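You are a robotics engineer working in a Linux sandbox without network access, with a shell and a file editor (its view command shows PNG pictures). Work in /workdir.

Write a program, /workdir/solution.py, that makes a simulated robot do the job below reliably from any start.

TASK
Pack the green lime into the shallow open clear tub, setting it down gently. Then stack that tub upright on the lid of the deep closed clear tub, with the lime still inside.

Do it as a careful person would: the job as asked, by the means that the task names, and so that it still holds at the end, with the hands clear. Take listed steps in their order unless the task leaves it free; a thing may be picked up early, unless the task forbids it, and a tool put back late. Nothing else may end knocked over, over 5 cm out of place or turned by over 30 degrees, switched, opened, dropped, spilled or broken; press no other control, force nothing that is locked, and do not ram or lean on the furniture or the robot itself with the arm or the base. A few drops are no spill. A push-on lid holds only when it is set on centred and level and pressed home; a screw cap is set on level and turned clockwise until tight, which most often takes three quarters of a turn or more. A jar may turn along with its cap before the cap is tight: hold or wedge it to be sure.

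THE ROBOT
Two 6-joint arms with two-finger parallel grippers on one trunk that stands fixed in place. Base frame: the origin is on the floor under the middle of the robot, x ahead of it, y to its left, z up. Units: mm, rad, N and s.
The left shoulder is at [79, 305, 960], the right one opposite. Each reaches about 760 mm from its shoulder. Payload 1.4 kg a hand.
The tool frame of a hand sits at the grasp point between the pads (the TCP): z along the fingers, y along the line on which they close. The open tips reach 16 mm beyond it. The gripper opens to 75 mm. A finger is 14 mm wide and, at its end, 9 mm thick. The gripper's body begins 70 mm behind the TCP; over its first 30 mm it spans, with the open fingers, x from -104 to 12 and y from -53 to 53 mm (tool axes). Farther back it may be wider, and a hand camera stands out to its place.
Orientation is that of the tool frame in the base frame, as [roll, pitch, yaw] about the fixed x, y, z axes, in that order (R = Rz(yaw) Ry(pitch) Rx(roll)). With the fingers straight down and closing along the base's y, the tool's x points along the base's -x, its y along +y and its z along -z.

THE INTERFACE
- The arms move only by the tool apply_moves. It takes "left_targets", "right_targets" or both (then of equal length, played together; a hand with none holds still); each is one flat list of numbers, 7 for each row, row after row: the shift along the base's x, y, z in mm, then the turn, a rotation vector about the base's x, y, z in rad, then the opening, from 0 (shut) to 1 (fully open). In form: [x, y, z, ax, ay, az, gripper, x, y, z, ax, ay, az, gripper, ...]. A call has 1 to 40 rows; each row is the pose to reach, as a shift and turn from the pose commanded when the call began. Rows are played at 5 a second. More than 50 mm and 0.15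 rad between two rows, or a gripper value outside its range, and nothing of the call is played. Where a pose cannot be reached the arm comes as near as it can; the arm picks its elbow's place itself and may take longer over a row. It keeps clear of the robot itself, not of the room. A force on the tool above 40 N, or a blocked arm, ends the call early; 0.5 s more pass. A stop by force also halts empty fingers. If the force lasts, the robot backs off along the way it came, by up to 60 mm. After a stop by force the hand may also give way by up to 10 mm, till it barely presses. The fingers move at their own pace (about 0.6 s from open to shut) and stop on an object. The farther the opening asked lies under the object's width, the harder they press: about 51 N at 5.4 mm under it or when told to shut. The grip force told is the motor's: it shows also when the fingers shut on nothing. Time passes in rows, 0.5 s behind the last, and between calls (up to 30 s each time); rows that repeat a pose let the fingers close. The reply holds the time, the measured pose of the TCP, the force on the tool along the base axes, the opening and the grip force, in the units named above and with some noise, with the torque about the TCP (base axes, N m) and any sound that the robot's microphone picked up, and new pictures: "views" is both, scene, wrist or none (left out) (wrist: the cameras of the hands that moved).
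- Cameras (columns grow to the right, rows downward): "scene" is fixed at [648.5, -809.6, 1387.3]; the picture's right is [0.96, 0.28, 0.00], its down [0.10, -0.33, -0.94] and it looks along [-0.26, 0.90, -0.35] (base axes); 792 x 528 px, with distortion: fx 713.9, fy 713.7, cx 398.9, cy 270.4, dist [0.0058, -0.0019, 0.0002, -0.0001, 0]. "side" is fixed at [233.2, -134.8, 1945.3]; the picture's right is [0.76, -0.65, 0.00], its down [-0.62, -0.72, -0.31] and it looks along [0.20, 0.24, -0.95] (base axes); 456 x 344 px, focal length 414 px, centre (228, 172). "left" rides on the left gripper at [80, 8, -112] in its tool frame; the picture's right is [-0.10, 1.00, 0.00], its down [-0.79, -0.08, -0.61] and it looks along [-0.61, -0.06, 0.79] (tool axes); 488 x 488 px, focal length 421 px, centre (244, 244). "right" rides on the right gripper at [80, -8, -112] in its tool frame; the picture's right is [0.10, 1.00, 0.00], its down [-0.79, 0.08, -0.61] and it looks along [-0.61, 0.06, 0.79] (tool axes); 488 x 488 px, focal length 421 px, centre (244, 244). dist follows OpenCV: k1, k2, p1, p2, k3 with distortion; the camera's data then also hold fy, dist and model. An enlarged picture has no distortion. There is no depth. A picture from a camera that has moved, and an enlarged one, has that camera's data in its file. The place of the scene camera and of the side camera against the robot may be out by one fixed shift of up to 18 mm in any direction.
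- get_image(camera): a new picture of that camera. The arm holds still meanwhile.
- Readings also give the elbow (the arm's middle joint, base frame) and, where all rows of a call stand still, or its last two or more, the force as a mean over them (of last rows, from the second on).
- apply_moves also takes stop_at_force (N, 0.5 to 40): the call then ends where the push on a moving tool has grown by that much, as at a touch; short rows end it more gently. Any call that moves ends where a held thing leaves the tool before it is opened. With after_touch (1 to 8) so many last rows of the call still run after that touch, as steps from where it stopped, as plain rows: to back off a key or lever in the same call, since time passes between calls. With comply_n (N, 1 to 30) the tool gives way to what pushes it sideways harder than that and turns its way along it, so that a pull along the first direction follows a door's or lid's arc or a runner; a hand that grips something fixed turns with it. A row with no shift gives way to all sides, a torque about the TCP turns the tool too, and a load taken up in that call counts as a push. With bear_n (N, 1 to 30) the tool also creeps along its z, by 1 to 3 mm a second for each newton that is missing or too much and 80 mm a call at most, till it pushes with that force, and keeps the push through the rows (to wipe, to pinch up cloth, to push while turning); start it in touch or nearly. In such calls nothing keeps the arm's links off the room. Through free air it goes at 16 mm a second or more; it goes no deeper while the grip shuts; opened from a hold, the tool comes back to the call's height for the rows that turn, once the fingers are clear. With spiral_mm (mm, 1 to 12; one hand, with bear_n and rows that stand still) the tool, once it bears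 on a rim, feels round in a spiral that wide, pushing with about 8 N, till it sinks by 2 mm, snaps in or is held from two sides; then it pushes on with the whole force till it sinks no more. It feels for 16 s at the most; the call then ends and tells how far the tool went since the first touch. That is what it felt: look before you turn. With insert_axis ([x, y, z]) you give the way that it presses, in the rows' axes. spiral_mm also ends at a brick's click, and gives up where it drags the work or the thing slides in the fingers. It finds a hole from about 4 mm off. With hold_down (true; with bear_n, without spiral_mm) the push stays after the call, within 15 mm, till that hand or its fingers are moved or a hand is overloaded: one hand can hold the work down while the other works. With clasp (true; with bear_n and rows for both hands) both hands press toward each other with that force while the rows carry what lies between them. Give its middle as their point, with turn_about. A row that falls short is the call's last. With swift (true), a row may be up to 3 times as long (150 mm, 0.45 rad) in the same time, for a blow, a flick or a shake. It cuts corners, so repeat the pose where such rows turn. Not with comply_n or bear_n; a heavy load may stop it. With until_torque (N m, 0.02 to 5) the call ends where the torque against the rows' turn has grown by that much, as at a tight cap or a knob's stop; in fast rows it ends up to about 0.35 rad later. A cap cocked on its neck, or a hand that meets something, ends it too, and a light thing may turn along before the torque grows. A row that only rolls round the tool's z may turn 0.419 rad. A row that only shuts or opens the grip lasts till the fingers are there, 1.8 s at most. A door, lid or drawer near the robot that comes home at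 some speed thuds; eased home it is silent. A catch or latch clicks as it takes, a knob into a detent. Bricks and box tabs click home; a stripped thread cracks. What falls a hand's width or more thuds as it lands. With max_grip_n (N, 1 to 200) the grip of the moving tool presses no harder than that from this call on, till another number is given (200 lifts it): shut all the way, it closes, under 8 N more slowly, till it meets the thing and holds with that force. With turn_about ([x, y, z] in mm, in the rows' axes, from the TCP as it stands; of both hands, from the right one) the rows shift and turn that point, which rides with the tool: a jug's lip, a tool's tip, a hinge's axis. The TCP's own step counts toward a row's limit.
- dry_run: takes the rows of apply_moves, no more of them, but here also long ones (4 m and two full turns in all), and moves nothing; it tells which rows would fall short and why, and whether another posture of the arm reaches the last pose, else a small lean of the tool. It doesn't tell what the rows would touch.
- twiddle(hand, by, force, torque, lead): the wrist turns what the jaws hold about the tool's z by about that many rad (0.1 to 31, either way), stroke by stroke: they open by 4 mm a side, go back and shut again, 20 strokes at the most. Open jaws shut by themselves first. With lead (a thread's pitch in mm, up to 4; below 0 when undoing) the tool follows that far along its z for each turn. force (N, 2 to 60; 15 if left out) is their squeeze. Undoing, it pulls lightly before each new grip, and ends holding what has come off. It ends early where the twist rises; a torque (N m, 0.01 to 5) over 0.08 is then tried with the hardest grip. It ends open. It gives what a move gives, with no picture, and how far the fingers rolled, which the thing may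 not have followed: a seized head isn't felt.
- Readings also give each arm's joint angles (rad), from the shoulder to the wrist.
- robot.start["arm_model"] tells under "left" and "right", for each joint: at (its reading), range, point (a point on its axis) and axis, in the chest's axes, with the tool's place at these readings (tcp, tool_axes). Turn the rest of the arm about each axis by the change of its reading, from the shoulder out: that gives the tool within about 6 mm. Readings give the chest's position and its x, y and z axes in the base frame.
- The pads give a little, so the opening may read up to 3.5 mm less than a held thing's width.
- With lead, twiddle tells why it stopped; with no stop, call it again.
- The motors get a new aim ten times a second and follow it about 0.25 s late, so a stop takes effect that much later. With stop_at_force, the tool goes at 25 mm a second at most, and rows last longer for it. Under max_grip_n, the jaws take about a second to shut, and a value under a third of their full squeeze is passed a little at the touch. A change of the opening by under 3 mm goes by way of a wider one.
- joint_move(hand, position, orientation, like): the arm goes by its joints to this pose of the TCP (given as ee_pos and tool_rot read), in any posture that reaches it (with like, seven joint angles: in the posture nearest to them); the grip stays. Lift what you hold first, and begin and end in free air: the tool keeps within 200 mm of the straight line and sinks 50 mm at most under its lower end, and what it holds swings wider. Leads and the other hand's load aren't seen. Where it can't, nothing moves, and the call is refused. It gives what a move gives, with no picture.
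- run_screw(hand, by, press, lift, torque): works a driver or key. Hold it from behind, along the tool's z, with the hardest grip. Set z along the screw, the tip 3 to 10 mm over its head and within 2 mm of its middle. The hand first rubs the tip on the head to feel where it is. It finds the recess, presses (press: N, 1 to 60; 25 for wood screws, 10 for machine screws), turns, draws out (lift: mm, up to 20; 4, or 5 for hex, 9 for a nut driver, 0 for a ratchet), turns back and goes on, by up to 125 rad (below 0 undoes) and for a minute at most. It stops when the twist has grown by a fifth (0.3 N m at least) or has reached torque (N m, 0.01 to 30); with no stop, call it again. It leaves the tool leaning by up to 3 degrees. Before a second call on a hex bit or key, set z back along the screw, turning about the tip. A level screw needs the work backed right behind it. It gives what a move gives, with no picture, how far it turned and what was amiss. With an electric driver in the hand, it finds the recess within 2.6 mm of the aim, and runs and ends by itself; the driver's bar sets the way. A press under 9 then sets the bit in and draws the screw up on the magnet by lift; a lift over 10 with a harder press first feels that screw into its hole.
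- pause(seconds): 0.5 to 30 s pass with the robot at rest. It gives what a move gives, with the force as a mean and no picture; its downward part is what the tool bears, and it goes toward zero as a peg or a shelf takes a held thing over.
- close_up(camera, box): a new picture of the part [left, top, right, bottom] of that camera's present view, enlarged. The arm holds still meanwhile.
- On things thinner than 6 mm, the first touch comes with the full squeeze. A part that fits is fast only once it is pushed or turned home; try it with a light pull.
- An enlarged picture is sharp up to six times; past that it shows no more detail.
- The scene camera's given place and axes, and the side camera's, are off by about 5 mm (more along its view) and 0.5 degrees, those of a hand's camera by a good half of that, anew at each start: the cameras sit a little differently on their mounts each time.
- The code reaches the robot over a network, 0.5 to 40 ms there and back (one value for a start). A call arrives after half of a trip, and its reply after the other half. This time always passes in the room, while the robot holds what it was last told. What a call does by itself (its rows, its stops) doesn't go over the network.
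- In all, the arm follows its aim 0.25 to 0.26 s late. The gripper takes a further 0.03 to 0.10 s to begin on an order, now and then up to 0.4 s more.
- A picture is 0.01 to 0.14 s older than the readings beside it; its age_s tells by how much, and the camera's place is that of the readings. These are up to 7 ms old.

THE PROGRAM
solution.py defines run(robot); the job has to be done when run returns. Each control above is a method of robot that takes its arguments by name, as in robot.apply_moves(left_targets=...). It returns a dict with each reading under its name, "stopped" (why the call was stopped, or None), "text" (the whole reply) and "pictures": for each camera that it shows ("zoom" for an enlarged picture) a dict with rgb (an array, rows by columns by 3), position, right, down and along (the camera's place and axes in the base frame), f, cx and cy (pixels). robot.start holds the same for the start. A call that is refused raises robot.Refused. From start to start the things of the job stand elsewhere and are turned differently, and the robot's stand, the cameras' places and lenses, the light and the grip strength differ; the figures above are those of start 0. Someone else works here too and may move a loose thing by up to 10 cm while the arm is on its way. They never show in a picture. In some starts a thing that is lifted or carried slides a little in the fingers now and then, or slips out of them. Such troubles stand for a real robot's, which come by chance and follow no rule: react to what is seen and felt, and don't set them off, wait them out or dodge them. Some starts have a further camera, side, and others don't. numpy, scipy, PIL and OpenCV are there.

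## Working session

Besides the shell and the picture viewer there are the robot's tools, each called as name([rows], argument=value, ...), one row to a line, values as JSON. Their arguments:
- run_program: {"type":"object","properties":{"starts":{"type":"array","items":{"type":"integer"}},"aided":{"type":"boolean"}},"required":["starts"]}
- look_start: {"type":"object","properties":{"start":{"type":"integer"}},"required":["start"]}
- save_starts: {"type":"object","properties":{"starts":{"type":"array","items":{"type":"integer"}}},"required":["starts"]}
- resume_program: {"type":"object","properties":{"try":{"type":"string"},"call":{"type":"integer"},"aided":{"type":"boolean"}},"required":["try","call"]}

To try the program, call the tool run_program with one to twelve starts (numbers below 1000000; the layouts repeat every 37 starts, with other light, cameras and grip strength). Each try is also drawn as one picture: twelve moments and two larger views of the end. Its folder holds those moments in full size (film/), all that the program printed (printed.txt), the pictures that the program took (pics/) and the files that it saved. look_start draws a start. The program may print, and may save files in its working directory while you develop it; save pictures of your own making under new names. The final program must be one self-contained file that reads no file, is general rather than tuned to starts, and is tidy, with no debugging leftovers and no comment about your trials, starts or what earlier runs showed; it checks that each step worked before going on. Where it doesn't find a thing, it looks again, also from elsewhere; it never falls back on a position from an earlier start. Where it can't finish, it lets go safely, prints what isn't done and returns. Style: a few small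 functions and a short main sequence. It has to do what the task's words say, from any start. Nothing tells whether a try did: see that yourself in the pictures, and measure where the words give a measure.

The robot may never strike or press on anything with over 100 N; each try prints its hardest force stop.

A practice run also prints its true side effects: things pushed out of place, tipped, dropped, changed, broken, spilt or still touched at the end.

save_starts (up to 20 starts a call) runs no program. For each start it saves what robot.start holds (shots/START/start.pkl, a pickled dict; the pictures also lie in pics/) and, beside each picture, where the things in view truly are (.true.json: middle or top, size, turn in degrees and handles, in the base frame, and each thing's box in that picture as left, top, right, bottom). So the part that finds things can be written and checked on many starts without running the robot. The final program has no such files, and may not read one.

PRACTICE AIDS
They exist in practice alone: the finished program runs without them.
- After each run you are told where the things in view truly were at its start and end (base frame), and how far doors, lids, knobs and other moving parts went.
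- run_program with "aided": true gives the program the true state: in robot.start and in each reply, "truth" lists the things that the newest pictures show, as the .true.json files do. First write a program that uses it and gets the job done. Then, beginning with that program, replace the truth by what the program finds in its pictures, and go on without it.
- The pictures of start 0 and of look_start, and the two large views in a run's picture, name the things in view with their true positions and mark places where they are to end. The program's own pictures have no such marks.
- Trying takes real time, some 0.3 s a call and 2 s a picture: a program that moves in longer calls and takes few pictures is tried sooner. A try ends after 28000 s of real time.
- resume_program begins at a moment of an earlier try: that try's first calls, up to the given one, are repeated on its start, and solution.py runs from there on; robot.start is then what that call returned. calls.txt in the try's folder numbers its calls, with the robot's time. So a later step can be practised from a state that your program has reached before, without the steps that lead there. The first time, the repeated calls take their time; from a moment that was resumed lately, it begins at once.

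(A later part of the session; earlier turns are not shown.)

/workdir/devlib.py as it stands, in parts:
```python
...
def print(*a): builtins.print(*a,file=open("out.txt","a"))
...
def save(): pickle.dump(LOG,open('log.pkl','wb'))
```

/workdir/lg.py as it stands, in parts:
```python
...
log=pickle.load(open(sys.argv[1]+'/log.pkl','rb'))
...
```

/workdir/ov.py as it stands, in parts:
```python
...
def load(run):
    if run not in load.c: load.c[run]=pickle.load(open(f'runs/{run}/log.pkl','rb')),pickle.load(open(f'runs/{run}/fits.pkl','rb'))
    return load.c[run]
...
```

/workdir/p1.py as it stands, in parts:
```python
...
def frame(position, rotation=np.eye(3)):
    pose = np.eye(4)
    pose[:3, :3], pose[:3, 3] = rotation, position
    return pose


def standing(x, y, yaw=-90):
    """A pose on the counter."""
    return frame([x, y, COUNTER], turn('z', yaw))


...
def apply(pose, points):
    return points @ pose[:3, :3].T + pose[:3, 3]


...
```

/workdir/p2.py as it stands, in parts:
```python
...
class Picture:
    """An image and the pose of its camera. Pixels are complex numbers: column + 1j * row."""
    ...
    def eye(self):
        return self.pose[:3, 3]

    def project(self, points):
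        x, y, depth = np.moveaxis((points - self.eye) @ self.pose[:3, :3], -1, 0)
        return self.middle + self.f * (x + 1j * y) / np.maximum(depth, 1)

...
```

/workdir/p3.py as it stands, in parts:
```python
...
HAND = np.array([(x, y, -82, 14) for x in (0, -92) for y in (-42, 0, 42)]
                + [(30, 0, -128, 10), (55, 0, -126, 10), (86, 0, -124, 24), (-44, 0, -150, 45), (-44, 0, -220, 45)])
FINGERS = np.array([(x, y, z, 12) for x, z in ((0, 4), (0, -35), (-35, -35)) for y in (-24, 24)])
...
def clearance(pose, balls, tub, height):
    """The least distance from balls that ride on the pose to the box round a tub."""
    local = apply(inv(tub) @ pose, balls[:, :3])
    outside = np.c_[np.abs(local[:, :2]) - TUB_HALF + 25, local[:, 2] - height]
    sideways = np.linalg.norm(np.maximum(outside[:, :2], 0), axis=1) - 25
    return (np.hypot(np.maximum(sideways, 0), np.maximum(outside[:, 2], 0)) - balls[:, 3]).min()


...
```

```bash
cd /workdir && cut -c1-170 runs/027_start31/out.txt | sed -n 18,200p | grep -v "deep 0\.[0-9]*  sp15"; echo; cut -c1-170 runs/027_start57/out.txt | sed -n 8,200p
```

```text
  54 shal 0.75  sp130 true [575.0, -46.0, 932.0] y-92.0 t0 err [ 0.5  8.4 -2.1] slant 0.3
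round [576.4 -38.  900. ] 1.7075472925031877e-06 [ 0.  1. 27.]
  57 deep 0.46  sp130 true [590.0, 230.0, 950.0] y-90.0 t0 err [14.2  5.7 12.3] slant 1.7
  59 deep 0.47  sp130 true [590.0, 230.0, 950.0] y-90.0 t0 err [ 9.8  1.2 12.1] slant 1.9
   plan left [36.4 74.4 32.3] [ 595.4  233.4 1015. ] (-25, 25)
  62 shal 0.73  sp130 true [575.0, -46.0, 932.0] y-92.0 t0 err [ 1.1  5.2 -1.6] slant 1.3
  64 shal 0.57  sp130 true [575.0, -46.0, 932.0] y-92.0 t0 err [14.1  9.2  1.3] slant 1.0
  66 shal 0.77  sp30 true [575.0, -46.0, 932.0] y-92.0 t0 err [-3.6  6.5  0.6] slant 0.1
  71 shal 0.73  sp30 true [573.0, -43.0, 936.0] y-89.0 t2 err [-4.   6.5  0. ] slant 2.4
   held off 10.5 ang 4.0
  73 shal 0.55  sp30 true [548.0, -16.0, 1090.0] y-93.0 t8 err [-5.2  5.2  0.4] slant 8.5
   held off 3.0 ang 0.9
  76 deep 0.47  sp130 true [590.0, 230.0, 950.0] y-90.0 t0 err [-3.   5.2  8.4] slant 1.3
  77 shal 0.65  sp40 true [583.0, 238.0, 1055.0] y-91.0 t5 err [-3.7  1.8 -1.2] slant 4.8
   seat along -10.8 across -2.2 gap 6.0 sunk inf ang 5.6 slant 5.2 lime [-1.  2. 27.] seen True
TROUBLE 87 the left hand cannot reach that far
  90 shal 0.74  sp130 true [578.0, -43.0, 932.0] y-93.0 t0 err [-2.8  2.1 -5. ] slant 1.6
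round [579.4 -38.2 900. ] 0.000215942293388585 [ 0.  0. 27.]
  93 deep 0.48  sp130 true [590.0, 230.0, 950.0] y-90.0 t0 err [11.   8.  -1.6] slant 0.6
  95 deep 0.49  sp130 true [590.0, 230.0, 950.0] y-90.0 t0 err [12.5  3.5 -1.4] slant 0.8
   plan left [34.1 76.7 38. ] [ 600.4  234.2 1015. ] (-30, 0)
  98 shal 0.73  sp130 true [578.0, -43.0, 932.0] y-93.0 t0 err [ 0.8  1.6 -2.2] slant 0.8
  100 shal 0.57  sp130 true [578.0, -43.0, 932.0] y-93.0 t0 err [15.4 10.8  2.2] slant 0.8
  102 shal 0.77  sp30 true [578.0, -43.0, 932.0] y-93.0 t0 err [-1.9  3.9  0.5] slant 0.0
  107 shal 0.73  sp30 true [580.0, -40.0, 956.0] y-91.0 t2 err [-1.8  3.8 -0.1] slant 1.6
   held off 3.7 ang 1.9
  109 shal 0.56  sp30 true [552.0, -43.0, 1086.0] y-92.0 t3 err [-1.2  2.6  2.1] slant 3.4
   held off 23.1 ang 3.7
TROUBLE 115 the tub slid in the fingers
  118 shal 0.75  sp130 true [582.0, -46.0, 932.0] y-93.0 t0 err [-0.1  5.3  0.4] slant 0.8
round [584.2 -41.6 900. ] 2.458215826486725e-05 [ 0. -1. 27.]
  121 deep 0.49  sp130 true [590.0, 230.0, 950.0] y-90.0 t0 err [10.9  7.7 -1.5] slant 0.5
  123 deep 0.49  sp130 true [590.0, 230.0, 950.0] y-90.0 t0 err [12.   3.4 -1.9] slant 0.6
   plan left [33.5 77.  38. ] [ 600.6  234.3 1015. ] (-30, 0)
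  126 shal 0.72  sp130 true [582.0, -46.0, 932.0] y-93.0 t0 err [ 1.7  1.3 -3.1] slant 0.7
  128 shal 0.55  sp130 true [582.0, -46.0, 932.0] y-93.0 t0 err [13.8 11.9 -1.4] slant 1.0
  130 shal 0.76  sp30 true [582.0, -46.0, 932.0] y-93.0 t0 err [-0.3  2.7  0.5] slant 0.0
  135 shal 0.72  sp30 true [575.0, -38.0, 948.0] y-90.0 t5 err [ 0.3  2.2 -0.3] slant 4.7
   held off 3.2 ang 3.2
  137 shal 0.55  sp30 true [550.0, -43.0, 1090.0] y-93.0 t4 err [0.9 0.9 5.7] slant 4.7
   held off 17.2 ang 3.4
  140 deep 0.44  sp130 true [590.0, 235.0, 950.0] y-89.0 t0 err [-2.   5.8  9.1] slant 1.5
  141 shal 0.61  sp40 true [587.0, 239.0, 1070.0] y-91.0 t4 err [-1.6  1.9 -1.2] slant 2.6
   seat along -9.2 across -2.4 gap 21.5 sunk inf ang 3.7 slant 2.6 lime [-3.  0. 27.] seen True
  143 shal 0.64  sp40 true [590.0, 232.0, 1048.0] y-89.0 t3 err [-1.5  1.6 -0.7] slant 2.7
   seat along -1.0 across -0.7 gap -0.4 sunk inf ang 2.6 slant 2.6 lime [-2.  1. 27.] seen True
  145 shal 0.65  sp40 true [590.0, 229.0, 1048.0] y-89.0 t1 err [-1.3  1.7 -1.5] slant 0.5
   seat along 2.2 across 1.1 gap -2.4 sunk 0.8 ang 1.2 slant 1.0 lime [-1.  1. 27.] seen True
  152 shal 0.66  sp130 true [589.0, 229.0, 1047.0] y-89.0 t1 err [22.2  7.4  1.4] slant 1.5
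round [ 612.   236.  1015.9] 1.5070671275807868 [-1.  1. 27.]
  156 deep 0.44  sp50 true [590.0, 235.0, 950.0] y-89.0 t0 err [-0.8 -1.4  2.5] slant 0.5
  157 shal 0.70  sp50 true [589.0, 229.0, 1047.0] y-89.0 t1 err [-1.7  2.1 -2.6] slant 1.3
   stack [  2.9   0.5 111.9] 1.3261645964252204
END 159 547.9

  28 deep 0.46  sp130 true [540.0, 230.0, 950.0] y-90.0 t0 err [-4.4  1.7 -3.3] slant 0.8
  30 deep 0.41  sp130 true [540.0, 230.0, 950.0] y-90.0 t0 err [-3.9  4.4  0.1] slant 1.3
   plan left [37.4 73.9 32.3] [ 532.3  235.1 1015. ] (0, 0)
  33 shal 0.76  sp130 true [510.0, -1.0, 932.0] y-60.0 t0 err [  5.7 -15.1  -6.6] slant 2.2
  35 shal 0.73  sp130 true [510.0, -1.0, 932.0] y-60.0 t0 err [-6.   4.   3.2] slant 1.1
  37 shal 0.76  sp30 true [510.0, -1.0, 932.0] y-60.0 t0 err [ 13.9 -14.3   0.5] slant 0.1
  42 shal 0.71  sp30 true [501.0, 10.0, 939.0] y-61.0 t4 err [ 14.5 -13.5  -0.1] slant 4.2
   held off 14.0 ang 1.5
  44 shal 0.56  sp30 true [503.0, 4.0, 1072.0] y-61.0 t3 err [ 14.7 -14.1  -0.3] slant 3.3
   held off 1.4 ang 0.4
  47 deep 0.37  sp130 true [542.0, 234.0, 950.0] y-90.0 t0 err [16.8 -9.5 13.8] slant 4.0
  48 shal 0.58  sp40 true [537.0, 236.0, 1076.0] y-88.0 t5 err [ 14.3 -21.6  -2. ] slant 4.0
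  48 deep 0.40  sp15 true [542.0, 234.0, 950.0] y-90.0 t0 err [ 13.6 -25.7  -0.5] slant 0.1
   seat along -8.1 across -1.4 gap 27.0 sunk inf ang 4.5 slant 3.9 lime [ 0.  9. 27.] seen True
  50 shal 0.58  sp40 true [540.0, 231.0, 1057.0] y-91.0 t1 err [ 13.7 -22.8  -1.8] slant 0.3
  50 deep 0.40  sp15 true [542.0, 234.0, 950.0] y-90.0 t0 err [ 13.4 -26.2  -0.2] slant 0.1
   seat along -0.3 across 0.8 gap 7.9 sunk inf ang 0.4 slant 0.3 lime [ 1.  9. 27.] seen True
  52 shal 0.62  sp40 true [540.0, 229.0, 1048.0] y-91.0 t1 err [ 13.8 -22.5  -2.3] slant 0.7
  52 deep 0.44  sp15 true [542.0, 234.0, 950.0] y-90.0 t0 err [ 13.4 -26.5   0.5] slant 0.2
   seat along 1.2 across 1.5 gap -2.3 sunk 9.6 ang 0.9 slant 0.8 lime [ 0.  9. 27.] seen True
  54 shal 0.62  sp40 true [540.0, 229.0, 1048.0] y-90.0 t2 err [ 13.2 -22.8  -1.8] slant 1.3
  54 deep 0.43  sp15 true [542.0, 234.0, 950.0] y-90.0 t0 err [ 13.6 -26.5   1.2] slant 0.2
   seat along 1.6 across 1.2 gap -2.4 sunk -0.6 ang 1.4 slant 1.4 lime [ 1.  9. 27.] seen True
  61 shal 0.70  sp130 true [540.0, 229.0, 1047.0] y-90.0 t2 err [-5.6  1.3 -3.6] slant 0.9
round [ 534.6  230.7 1010.9] 0.8631014373594021 [ 0.  7. 27.]
  65 deep 0.38  sp50 true [542.0, 234.0, 950.0] y-90.0 t0 err [ 11.9 -24.1  -2.2] slant 0.5
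  66 shal 0.68  sp50 true [540.0, 229.0, 1047.0] y-90.0 t2 err [ 12.4 -22.2  -0.7] slant 2.0
   stack [  3.1  -2.3 113.8] 2.0320824771348573
END 68 217.0
```

```bash
cd /workdir && cat lg.py; cat > tt.py <<'E'
import pickle,sys,numpy as np
L=pickle.load(open(f'runs/{sys.argv[1]}/log.pkl','rb')); a,b=int(sys.argv[2]),int(sys.argv[3])
for i,(n,k,r) in enumerate(L):
    if a<=i<=b:
        o=f'{i} {n} '
        for s in ('left','right'):
            if s+'_targets' in k: o+=f"{s} rows {len(k[s+'_targets'])//7} t{r['time']} pos {r[s+'_ee_pos']} gap {r[s+'_finger_gap']} gf {r[s+'_grasp_force']} F {r[s+'_contact_force']} "
        for t in r.get('truth',[]):
            if t['name'] in('leaf tub','clear tub','lime'): o+=f"{t['name'][:4]} {t['centre']} y{t.get('yaw')} t{t.get('tilt')} "
        print(o)
E
python tt.py 027_start57 30 48; python tt.py 027_start39 38 52; python tt.py 027_start39 66 76
```

```text
import pickle,sys,numpy as np
np.set_printoptions(suppress=True,linewidth=200,precision=1)
log=pickle.load(open(sys.argv[1]+'/log.pkl','rb'))
for i in range(int(sys.argv[2]),min(len(log),int(sys.argv[3])+1)):
    n,k,r=log[i]; s=[x for x in('left','right') if x+'_targets' in k]; o=''
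    if s: s=s[0]; o=f"{s} rows {len(k[s+'_targets'])//7} {np.array(r[s+'_ee_pos'])} gap {r[s+'_finger_gap']} F {np.array(r[s+'_contact_force'])} t {r['time']} {(r['stopped'] or '')[:60]}"
    else: o=str(k)
    print(i,o,*[f"{t['name']} {t['centre']} t{t.get('tilt')}" for t in r.get('truth',[]) if t['name'] in('lime','leaf tub')])
30 get_image lime [518.0, 2.0, 927.0] y129.0 t0 leaf [510.0, -1.0, 932.0] y-60.0 t0 clea [540.0, 230.0, 950.0] y-90.0 t0 
31 apply_moves left rows 6 t93.7 pos [296.6, 329.6, 1119.5] gap 75.0 gf 0.0 F [1.2, 0.0, 2.0] lime [518.0, 2.0, 927.0] y129.0 t0 leaf [510.0, -1.0, 932.0] y-60.0 t0 clea [540.0, 230.0, 950.0] y-90.0 t0 
32 apply_moves right rows 32 t100.8 pos [423.3, -218.7, 1144.8] gap 74.7 gf 0.0 F [-2.3, -1.4, -3.3] lime [518.0, 2.0, 927.0] y129.0 t0 leaf [510.0, -1.0, 932.0] y-60.0 t0 clea [540.0, 230.0, 950.0] y-90.0 t0 
33 get_image lime [518.0, 2.0, 927.0] y129.0 t0 leaf [510.0, -1.0, 932.0] y-60.0 t0 clea [540.0, 230.0, 950.0] y-90.0 t0 
34 apply_moves left rows 17 t109.0 pos [408.1, 52.1, 1080.1] gap 75.0 gf 0.1 F [-4.1, 2.6, -3.5] lime [518.0, 2.0, 927.0] y129.0 t0 leaf [510.0, -1.0, 932.0] y-60.0 t0 clea [540.0, 230.0, 950.0] y-90.0 t0 
35 get_image lime [518.0, 2.0, 927.0] y129.0 t0 leaf [510.0, -1.0, 932.0] y-60.0 t0 clea [540.0, 230.0, 950.0] y-90.0 t0 
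36 apply_moves left rows 21 t118.2 pos [451.8, 71.8, 976.0] gap 44.9 gf 0.1 F [0.8, -1.9, 1.6] lime [518.0, 2.0, 927.0] y129.0 t0 leaf [510.0, -1.0, 932.0] y-60.0 t0 clea [540.0, 230.0, 950.0] y-90.0 t0 
37 close_up lime [518.0, 2.0, 927.0] y129.0 t0 leaf [510.0, -1.0, 932.0] y-60.0 t0 clea [540.0, 230.0, 950.0] y-90.0 t0 
38 apply_moves left rows 8 t121.5 pos [504.6, 77.6, 943.4] gap 45.0 gf 0.0 F [-5.0, 0.8, 0.7] lime [518.0, 2.0, 927.0] y129.0 t0 leaf [510.0, -1.0, 932.0] y-60.0 t0 clea [542.0, 234.0, 950.0] y-90.0 t0 
39 apply_moves left rows 5 t123.2 pos [506.1, 80.4, 942.9] gap 12.8 gf 51.5 F [-1.2, -0.5, 3.8] lime [518.0, 2.0, 927.0] y128.0 t0 leaf [510.0, -1.0, 932.0] y-61.0 t0 clea [542.0, 234.0, 950.0] y-90.0 t0 
40 apply_moves left rows 4 t124.5 pos [503.6, 84.9, 944.6] gap 12.7 gf 52.1 F [-1.0, 0.8, -1.9] lime [517.0, 6.0, 929.0] y129.0 t1 leaf [508.0, 3.0, 934.0] y-61.0 t1 clea [542.0, 234.0, 950.0] y-90.0 t0 
41 apply_moves left rows 4 t125.8 pos [496.5, 90.5, 954.1] gap 12.7 gf 52.5 F [0.4, 0.3, -3.3] lime [509.0, 14.0, 933.0] y129.0 t4 leaf [501.0, 10.0, 939.0] y-61.0 t4 clea [542.0, 234.0, 950.0] y-90.0 t0 
42 close_up lime [509.0, 14.0, 933.0] y129.0 t4 leaf [501.0, 10.0, 939.0] y-61.0 t4 clea [542.0, 234.0, 950.0] y-90.0 t0 
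43 apply_moves left rows 14 t130.4 pos [498.8, 84.7, 1086.5] gap 12.7 gf 52.3 F [-3.9, 3.6, -4.9] lime [512.0, 7.0, 1066.0] y129.0 t3 leaf [503.0, 4.0, 1072.0] y-61.0 t3 clea [542.0, 234.0, 950.0] y-90.0 t0 
44 close_up lime [512.0, 7.0, 1066.0] y129.0 t3 leaf [503.0, 4.0, 1072.0] y-61.0 t3 clea [542.0, 234.0, 950.0] y-90.0 t0 
45 apply_moves left rows 14 t135.0 pos [570.8, 308.7, 1094.5] gap 12.8 gf 52.0 F [-5.9, -0.9, -5.9] lime [546.0, 235.0, 1071.0] y102.0 t5 leaf [537.0, 236.0, 1076.0] y-88.0 t5 clea [542.0, 234.0, 950.0] y-90.0 t0 
46 apply_moves right rows 12 t138.1 pos [424.7, 26.9, 1192.3] gap 74.7 gf 0.2 F [-1.6, -3.0, -3.5] lime [546.0, 235.0, 1071.0] y102.0 t5 leaf [537.0, 236.0, 1076.0] y-88.0 t5 clea [542.0, 234.0, 950.0] y-90.0 t0 
47 get_image lime [546.0, 235.0, 1071.0] y102.0 t5 leaf [537.0, 236.0, 1076.0] y-88.0 t5 clea [542.0, 234.0, 950.0] y-90.0 t0 
48 close_up lime [547.0, 235.0, 1071.0] y102.0 t5 leaf [537.0, 236.0, 1076.0] y-88.0 t5 clea [542.0, 234.0, 950.0] y-90.0 t0 
38 apply_moves left rows 16 t126.2 pos [566.0, -30.6, 984.2] gap 45.2 gf 0.1 F [-5.4, 2.0, -1.5] lime [563.0, -110.0, 927.0] y-136.0 t0 leaf [561.0, -111.0, 932.0] y-104.0 t0 clea [590.0, 280.0, 950.0] y-90.0 t0 
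39 close_up lime [563.0, -110.0, 927.0] y-136.0 t0 leaf [561.0, -111.0, 932.0] y-104.0 t0 clea [590.0, 280.0, 950.0] y-90.0 t0 
40 apply_moves left rows 8 t129.6 pos [614.8, -57.1, 940.6] gap 45.2 gf 0.2 F [-7.0, 4.2, -2.0] lime [563.0, -110.0, 927.0] y-136.0 t0 leaf [561.0, -111.0, 932.0] y-104.0 t0 clea [590.0, 280.0, 950.0] y-90.0 t0 
41 apply_moves left rows 5 t131.3 pos [615.3, -57.0, 940.5] gap 12.6 gf 49.3 F [-2.1, 2.0, 0.8] lime [563.0, -111.0, 927.0] y-136.0 t0 leaf [561.0, -112.0, 932.0] y-104.0 t0 clea [590.0, 280.0, 950.0] y-90.0 t0 
42 apply_moves left rows 5 t132.8 pos [612.3, -56.1, 942.7] gap 12.6 gf 50.7 F [-8.0, 4.1, -3.1] lime [561.0, -108.0, 929.0] y-136.0 t1 leaf [559.0, -109.0, 935.0] y-104.0 t1 clea [590.0, 280.0, 950.0] y-90.0 t0 
43 apply_moves left rows 5 t134.3 pos [615.5, -52.4, 968.3] gap 12.6 gf 50.3 F [-8.0, 4.6, -3.8] lime [562.0, -106.0, 953.0] y-136.0 t1 leaf [560.0, -107.0, 959.0] y-104.0 t1 clea [590.0, 280.0, 950.0] y-90.0 t0 
44 close_up lime [562.0, -106.0, 953.0] y-136.0 t1 leaf [560.0, -107.0, 959.0] y-104.0 t1 clea [590.0, 280.0, 950.0] y-90.0 t0 
45 apply_moves left rows 14 t139.3 pos [567.6, -6.2, 1090.9] gap 13.1 gf 50.0 F [1.2, -1.2, -3.1] lime [527.0, -115.0, 1014.0] y174.0 t90 leaf [521.0, -67.0, 1028.0] y-104.0 t12 clea [590.0, 280.0, 950.0] y-90.0 t0 
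46 close_up lime [527.0, -115.0, 1014.0] y174.0 t90 leaf [521.0, -67.0, 1028.0] y-104.0 t12 clea [590.0, 280.0, 950.0] y-90.0 t0 
47 apply_moves right rows 24 t146.6 pos [298.3, -330.4, 1124.4] gap 75.2 gf 0.0 F [1.8, 0.1, 1.6] lime [527.0, -114.0, 1014.0] y174.0 t90 leaf [521.0, -66.0, 1028.0] y-104.0 t12 clea [590.0, 280.0, 950.0] y-90.0 t0 
48 apply_moves left rows 8 t148.8 pos [609.7, -40.9, 1014.1] gap 12.7 gf 49.9 F [-5.8, 3.2, -3.5] lime [568.0, -159.0, 961.0] y174.0 t79 leaf [562.0, -110.0, 966.0] y-103.0 t1 clea [590.0, 280.0, 950.0] y-90.0 t0 
49 apply_moves left rows 4 t150.1 pos [611.8, -44.0, 987.0] gap 12.7 gf 50.3 F [9.5, -6.0, -0.3] lime [571.0, -162.0, 929.0] y174.0 t80 leaf [565.0, -112.0, 935.0] y-103.0 t2 clea [590.0, 280.0, 950.0] y-90.0 t0 
50 apply_moves left rows 5 t151.6 pos [611.7, -44.5, 985.9] gap 12.7 gf 50.0 F [1.4, -0.2, -1.2] lime [571.0, -164.0, 930.0] y174.0 t79 leaf [565.0, -114.0, 935.0] y-103.0 t2 clea [590.0, 280.0, 950.0] y-90.0 t0 
51 apply_moves left rows 8 t153.9 pos [615.5, -47.0, 996.9] gap 41.5 gf 0.2 F [6.0, -3.6, 0.7] lime [570.0, -167.0, 928.0] y173.0 t78 leaf [565.0, -117.0, 932.0] y-104.0 t0 clea [590.0, 280.0, 950.0] y-90.0 t0 
52 apply_moves left rows 14 t157.3 pos [527.2, 15.8, 1072.8] gap 41.5 gf 0.0 F [3.7, -2.9, 1.4] lime [570.0, -167.0, 928.0] y173.0 t78 leaf [565.0, -117.0, 932.0] y-104.0 t0 clea [590.0, 280.0, 950.0] y-90.0 t0 
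66 apply_moves left rows 15 t214.2 pos [568.4, -37.5, 981.5] gap 44.6 gf 0.1 F [-6.0, 2.7, -0.6] lime [570.0, -167.0, 928.0] y173.0 t78 leaf [565.0, -117.0, 932.0] y-104.0 t0 clea [590.0, 280.0, 950.0] y-90.0 t0 
67 close_up lime [570.0, -167.0, 928.0] y173.0 t78 leaf [565.0, -117.0, 932.0] y-104.0 t0 clea [590.0, 280.0, 950.0] y-90.0 t0 
68 apply_moves left rows 8 t217.7 pos [620.3, -64.5, 945.7] gap 44.6 gf 0.0 F [5.4, -4.4, 1.5] lime [570.0, -167.0, 928.0] y173.0 t78 leaf [565.0, -117.0, 932.0] y-104.0 t0 clea [590.0, 280.0, 950.0] y-90.0 t0 
69 apply_moves left rows 5 t219.4 pos [620.3, -64.5, 944.6] gap 12.8 gf 50.1 F [4.8, -3.7, 3.9] lime [568.0, -169.0, 928.0] y172.0 t78 leaf [563.0, -119.0, 932.0] y-106.0 t0 clea [590.0, 280.0, 950.0] y-90.0 t0 
70 apply_moves left rows 4 t220.7 pos [617.0, -61.2, 945.8] gap 12.8 gf 49.8 F [-4.6, 2.9, -1.7] lime [564.0, -166.0, 929.0] y172.0 t78 leaf [559.0, -115.0, 934.0] y-106.0 t1 clea [590.0, 280.0, 950.0] y-90.0 t0 
71 apply_moves left rows 5 t222.3 pos [616.8, -63.5, 979.0] gap 13.2 gf 49.9 F [-14.3, 7.7, -5.7] lime [562.0, -163.0, 931.0] y172.0 t85 leaf [558.0, -113.0, 942.0] y-107.0 t8 clea [590.0, 280.0, 950.0] y-90.0 t0 
72 close_up lime [562.0, -163.0, 931.0] y172.0 t85 leaf [558.0, -113.0, 942.0] y-107.0 t8 clea [590.0, 280.0, 950.0] y-90.0 t0 
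73 apply_moves right rows 24 t229.4 pos [297.2, -330.9, 1121.3] gap 75.2 gf 0.1 F [0.8, -0.7, 0.8] lime [562.0, -163.0, 931.0] y172.0 t86 leaf [558.0, -113.0, 942.0] y-107.0 t8 clea [590.0, 280.0, 950.0] y-90.0 t0 
74 apply_moves left rows 5 t230.9 pos [622.2, -61.3, 964.4] gap 13.2 gf 49.6 F [6.3, -4.2, -0.7] lime [570.0, -169.0, 929.0] y173.0 t79 leaf [564.0, -119.0, 935.0] y-104.0 t2 clea [590.0, 280.0, 950.0] y-90.0 t0 
75 apply_moves left rows 5 t232.4 pos [624.2, -62.6, 962.3] gap 13.2 gf 49.8 F [7.8, -6.5, 0.9] lime [572.0, -171.0, 928.0] y173.0 t78 leaf [567.0, -121.0, 933.0] y-104.0 t0 clea [590.0, 280.0, 950.0] y-90.0 t0 
76 apply_moves left rows 8 t234.6 pos [625.2, -62.9, 966.0] gap 41.8 gf 0.1 F [-2.0, 0.2, -2.1] lime [572.0, -171.0, 928.0] y173.0 t78 leaf [567.0, -121.0, 932.0] y-104.0 t0 clea [590.0, 280.0, 950.0] y-90.0 t0 
```

```bash
cd /workdir && cat > cl.py <<'E'
from tp import *
L=pickle.load(open(f'runs/{sys.argv[1]}/log.pkl','rb')); a,b=int(sys.argv[2]),int(sys.argv[3])
deep=None
for i,(n,k,r) in enumerate(L):
    for t in r.get('truth',[]):
        if t['name']=='clear tub' and deep is None: deep=standing(*t['centre'][:2],t['yaw'])
    if a<=i<=b and 'left_targets' in k:
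        P=frame(r['left_ee_pos'],Rotation.from_euler('xyz',r['left_tool_rot']).as_matrix())
        B=np.vstack([HAND,FINGERS])
        print(i,P[:3,3],'z',P[:3,2].round(2).tolist(),'y',P[:3,1].round(2).tolist(),[round(clearance(P,b[None],deep,115)) for b in B],'elbow',r['left_elbow'], [t['centre'] for t in r['truth'] if t['name']=='clear tub'])
E
python cl.py 027_start57 34 44; python cl.py 027_start31 100 112; python cl.py 027_start31 128 139; python tt.py 027_start31 102 110; ls runs/027_start57/film runs/027_start57/pics | head -50
```

```text
34 [ 408.1   52.1 1080.1] z [0.39, -0.27, -0.88] y [0.58, 0.82, -0.0] [195, 166, 143, 228, 203, 184, 202, 200, 188, 202, 262, 138, 96, 155, 119, 166, 132] elbow [160.5, 228.0, 1202.0] [[540.0, 230.0, 950.0]]
36 [451.8  71.8 976. ] z [0.75, 0.23, -0.62] y [-0.49, 0.83, -0.28] [129, 109, 100, 108, 85, 73, 165, 180, 186, 119, 186, 78, 48, 95, 72, 74, 48] elbow [124.7, 243.9, 1215.8] [[540.0, 230.0, 950.0]]
38 [504.6  77.6 943.4] z [0.77, 0.21, -0.6] y [-0.47, 0.83, -0.32] [104, 76, 56, 76, 42, 19, 125, 141, 147, 66, 129, 71, 32, 80, 42, 61, 22] elbow [157.6, 232.2, 1202.5] [[542.0, 234.0, 950.0]]
39 [506.1  80.4 942.9] z [0.77, 0.21, -0.6] y [-0.47, 0.82, -0.32] [101, 73, 53, 73, 40, 18, 122, 138, 144, 63, 126, 68, 29, 77, 39, 58, 19] elbow [159.1, 233.5, 1205.7] [[542.0, 234.0, 950.0]]
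40 [503.6  84.9 944.6] z [0.75, 0.22, -0.62] y [-0.49, 0.82, -0.3] [97, 70, 52, 71, 40, 20, 120, 136, 142, 63, 126, 64, 25, 72, 36, 54, 15] elbow [159.2, 233.7, 1205.7] [[542.0, 234.0, 950.0]]
41 [496.5  90.5 954.1] z [0.73, 0.24, -0.64] y [-0.49, 0.83, -0.25] [95, 69, 53, 78, 50, 34, 120, 136, 142, 70, 136, 59, 19, 68, 33, 51, 11] elbow [155.6, 234.1, 1205.5] [[542.0, 234.0, 950.0]]
43 [ 498.8   84.7 1086.5] z [0.74, 0.25, -0.63] y [-0.49, 0.83, -0.26] [162, 137, 118, 198, 179, 166, 176, 176, 166, 176, 238, 95, 61, 119, 88, 131, 105] elbow [164.4, 228.6, 1203.8] [[542.0, 234.0, 950.0]]
101 [573.2  51.7 958. ] z [0.74, -0.16, -0.65] y [-0.06, 0.95, -0.3] [105, 66, 28, 105, 67, 36, 93, 108, 113, 52, 104, 102, 56, 96, 50, 86, 41] elbow [204.7, 225.5, 1181.4] [[590.0, 230.0, 950.0]]
103 [632.2  41.6 926.1] z [0.74, -0.16, -0.65] y [-0.05, 0.95, -0.3] [113, 73, 33, 98, 56, 15, 78, 88, 88, 31, 60, 112, 66, 106, 60, 97, 51] elbow [257.5, 209.0, 1135.0] [[590.0, 230.0, 950.0]]
104 [632.5  41.  926.2] z [0.74, -0.17, -0.65] y [-0.04, 0.95, -0.3] [113, 73, 33, 98, 56, 15, 78, 88, 87, 31, 59, 113, 67, 106, 60, 97, 51] elbow [257.5, 209.0, 1135.0] [[590.0, 230.0, 950.0]]
105 [628.9  43.  930.7] z [0.73, -0.15, -0.67] y [-0.06, 0.96, -0.28] [113, 73, 32, 100, 59, 19, 78, 88, 88, 35, 67, 111, 65, 105, 59, 96, 50] elbow [259.0, 206.2, 1134.1] [[590.0, 230.0, 950.0]]
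106 [631.8  44.  951.9] z [0.73, -0.15, -0.66] y [-0.06, 0.96, -0.28] [112, 72, 31, 109, 70, 35, 77, 87, 86, 48, 84, 110, 64, 104, 58, 95, 49] elbow [258.6, 209.0, 1129.5] [[590.0, 230.0, 950.0]]
108 [ 604.1   38.9 1061.6] z [0.74, -0.19, -0.65] y [-0.01, 0.96, -0.3] [156, 119, 85, 192, 163, 140, 133, 129, 115, 141, 187, 125, 77, 130, 84, 138, 97] elbow [262.8, 199.8, 1127.7] [[590.0, 230.0, 950.0]]
111 [624.3  41.7 945.8] z [0.71, -0.19, -0.68] y [-0.02, 0.96, -0.29] [111, 71, 31, 107, 67, 30, 75, 85, 85, 44, 79, 112, 66, 105, 59, 97, 51] elbow [258.7, 208.6, 1133.1] [[590.0, 230.0, 950.0]]
112 [632.5  39.4 929.7] z [0.71, -0.2, -0.68] y [-0.01, 0.96, -0.29] [113, 73, 32, 102, 60, 19, 75, 84, 83, 34, 63, 114, 68, 107, 61, 99, 53] elbow [266.7, 208.3, 1124.3] [[590.0, 230.0, 950.0]]
129 [573.7  51.5 954.5] z [0.73, -0.15, -0.66] y [-0.07, 0.95, -0.29] [105, 66, 28, 103, 65, 33, 93, 108, 113, 51, 102, 102, 56, 96, 50, 87, 41] elbow [209.2, 226.4, 1179.0] [[590.0, 230.0, 950.0]]
131 [637.6  41.  922.1] z [0.74, -0.16, -0.65] y [-0.06, 0.95, -0.3] [114, 74, 34, 96, 54, 12, 79, 88, 87, 29, 56, 112, 67, 106, 60, 97, 51] elbow [264.1, 208.9, 1128.4] [[590.0, 230.0, 950.0]]
132 [640.1  39.4 924.1] z [0.75, -0.17, -0.64] y [-0.05, 0.95, -0.31] [115, 75, 35, 97, 56, 14, 80, 89, 88, 30, 55, 114, 68, 108, 62, 98, 53] elbow [264.1, 208.9, 1128.4] [[590.0, 230.0, 950.0]]
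133 [631.7  40.4 928.6] z [0.73, -0.15, -0.67] y [-0.07, 0.95, -0.29] [116, 75, 35, 100, 59, 18, 82, 91, 91, 36, 66, 113, 67, 107, 62, 98, 52] elbow [261.9, 205.1, 1130.5] [[590.0, 230.0, 950.0]]
134 [630.5  44.5 942.9] z [0.71, -0.14, -0.69] y [-0.07, 0.96, -0.26] [113, 72, 32, 106, 66, 29, 78, 87, 87, 45, 81, 109, 63, 104, 58, 96, 49] elbow [265.8, 206.5, 1125.2] [[590.0, 230.0, 950.0]]
136 [ 607.4   34.6 1073.5] z [0.76, -0.21, -0.61] y [0.01, 0.95, -0.32] [164, 127, 94, 204, 174, 151, 140, 134, 119, 149, 192, 134, 86, 139, 94, 149, 108] elbow [259.9, 202.2, 1131.0] [[590.0, 230.0, 950.0]]
138 [ 639.3  311.6 1069.6] z [0.75, -0.21, -0.63] y [-0.03, 0.94, -0.35] [107, 92, 90, 171, 160, 159, 105, 86, 52, 138, 185, 49, 34, 73, 60, 97, 86] elbow [253.9, 322.8, 1154.4] [[590.0, 235.0, 950.0]]
102 close_up lime [579.0, -42.0, 927.0] y48.0 t0 leaf [578.0, -43.0, 932.0] y-93.0 t0 clea [590.0, 230.0, 950.0] y-90.0 t0 
103 apply_moves left rows 8 t368.2 pos [632.2, 41.6, 926.1] gap 45.0 gf 0.0 F [-5.8, 2.9, -0.9] lime [579.0, -42.0, 927.0] y48.0 t0 leaf [578.0, -43.0, 932.0] y-93.0 t0 clea [590.0, 230.0, 950.0] y-90.0 t0 
104 apply_moves left rows 5 t369.9 pos [632.5, 41.0, 926.2] gap 12.9 gf 49.9 F [-5.4, 1.8, -0.6] lime [581.0, -42.0, 927.0] y49.0 t0 leaf [580.0, -43.0, 933.0] y-91.0 t0 clea [590.0, 230.0, 950.0] y-90.0 t0 
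105 apply_moves left rows 4 t371.3 pos [628.9, 43.0, 930.7] gap 12.9 gf 49.9 F [-1.6, 0.7, -3.3] lime [579.0, -39.0, 930.0] y49.0 t2 leaf [578.0, -40.0, 935.0] y-90.0 t2 clea [590.0, 230.0, 950.0] y-90.0 t0 
106 apply_moves left rows 5 t372.8 pos [631.8, 44.0, 951.9] gap 12.9 gf 49.9 F [-1.9, 0.3, -4.7] lime [581.0, -39.0, 951.0] y49.0 t2 leaf [580.0, -40.0, 956.0] y-91.0 t2 clea [590.0, 230.0, 950.0] y-90.0 t0 
107 close_up lime [581.0, -39.0, 951.0] y49.0 t2 leaf [580.0, -40.0, 956.0] y-91.0 t2 clea [590.0, 230.0, 950.0] y-90.0 t0 
108 apply_moves left rows 14 t377.6 pos [604.1, 38.9, 1061.6] gap 12.9 gf 50.0 F [10.8, -4.9, 2.3] lime [553.0, -43.0, 1081.0] y48.0 t3 leaf [552.0, -43.0, 1086.0] y-92.0 t3 clea [590.0, 230.0, 950.0] y-90.0 t0 
109 close_up lime [553.0, -43.0, 1081.0] y48.0 t3 leaf [552.0, -43.0, 1086.0] y-92.0 t3 clea [590.0, 230.0, 950.0] y-90.0 t0 
110 apply_moves right rows 35 t386.8 pos [299.2, -330.8, 1125.8] gap 74.8 gf 0.1 F [1.5, 1.1, 2.5] lime [547.0, -40.0, 1054.0] y48.0 t1 leaf [546.0, -41.0, 1059.0] y-92.0 t1 clea [590.0, 230.0, 950.0] y-90.0 t0 
runs/027_start57/film:
00_0s.png
01_20s.png
02_33s.png
03_56s.png
04_72s.png
05_94s.png
06_109s.png
07_125s.png
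08_143s.png
09_176s.png
10_204s.png
11_217s.png

runs/027_start57/pics:
000_left.json
000_left.png
000_right.json
000_right.png
000_scene.json
000_scene.png
000_side.json
000_side.png
005_right.json
005_right.png
008_right.json
008_right.png
010_right.json
010_right.png
012_right.json
012_right.png
019_right.json
019_right.png
022_right.json
022_right.png
033_right.json
033_right.png
037_left.json
037_left.png
040_left.json
040_left.png
045_right.json
045_right.png
048_left.json
048_left.png
051_zoom.json
051_zoom.png
057_zoom.json
057_zoom.png
059_zoom.json
```

```bash
cd /workdir && python - <<'E'
import pickle
L=pickle.load(open('runs/027_start31/log.pkl','rb'))
for i in (106,108,110,111,134,136,138,139):
    r=L[i][2]; print(i,r['left_ee_pos'],r['left_tool_rot'],r['left_joint angles'],[t['centre'] for t in r['truth'] if t['name']=='leaf tub'])
from PIL import Image
a=Image.open('runs/027_start57/film/07_125s.png'); print(a.size)
E
```

```text
106 [631.8, 44.0, 951.9] [-2.739, 0.766, -2.794] [0.429, 0.864, 0.0, 0.904, 0.539, 1.738, 0.538] [[580.0, -40.0, 956.0]]
108 [604.1, 38.9, 1061.6] [-2.712, 0.78, -2.817] [0.454, 0.878, 0.0, 0.438, 0.967, 1.724, 0.529] [[552.0, -43.0, 1086.0]]
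110 [603.6, 38.5, 1059.9] [-2.714, 0.778, -2.819] [0.454, 0.876, 0.0, 0.449, 0.962, 1.724, 0.529] [[546.0, -41.0, 1059.0]]
111 [624.3, 41.7, 945.8] [-2.742, 0.736, -2.84] [0.428, 0.853, 0.0, 0.934, 0.541, 1.693, 0.52] [[571.0, -41.0, 950.0]]
134 [630.5, 44.5, 942.9] [-2.779, 0.743, -2.822] [0.431, 0.901, 0.0, 0.853, 0.592, 1.742, 0.534] [[575.0, -38.0, 948.0]]
136 [607.4, 34.6, 1073.5] [-2.666, 0.812, -2.793] [0.456, 0.871, 0.0, 0.431, 0.937, 1.719, 0.525] [[550.0, -43.0, 1090.0]]
138 [639.3, 311.6, 1069.6] [-2.628, 0.77, -2.731] [-0.122, 0.744, 0.0, 0.667, 0.874, 1.267, 0.215] [[587.0, 239.0, 1071.0]]
139 [639.3, 311.6, 1069.2] [-2.628, 0.77, -2.731] [-0.122, 0.744, 0.0, 0.667, 0.874, 1.267, 0.215] [[587.0, 239.0, 1071.0]]
(640, 400)
```

View /workdir/runs/027_start57/film/07_125s.png

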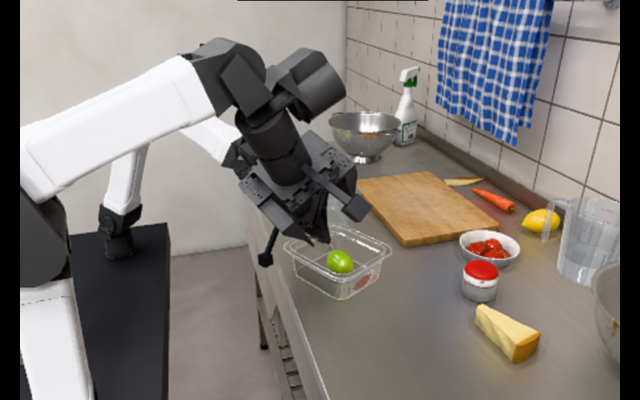

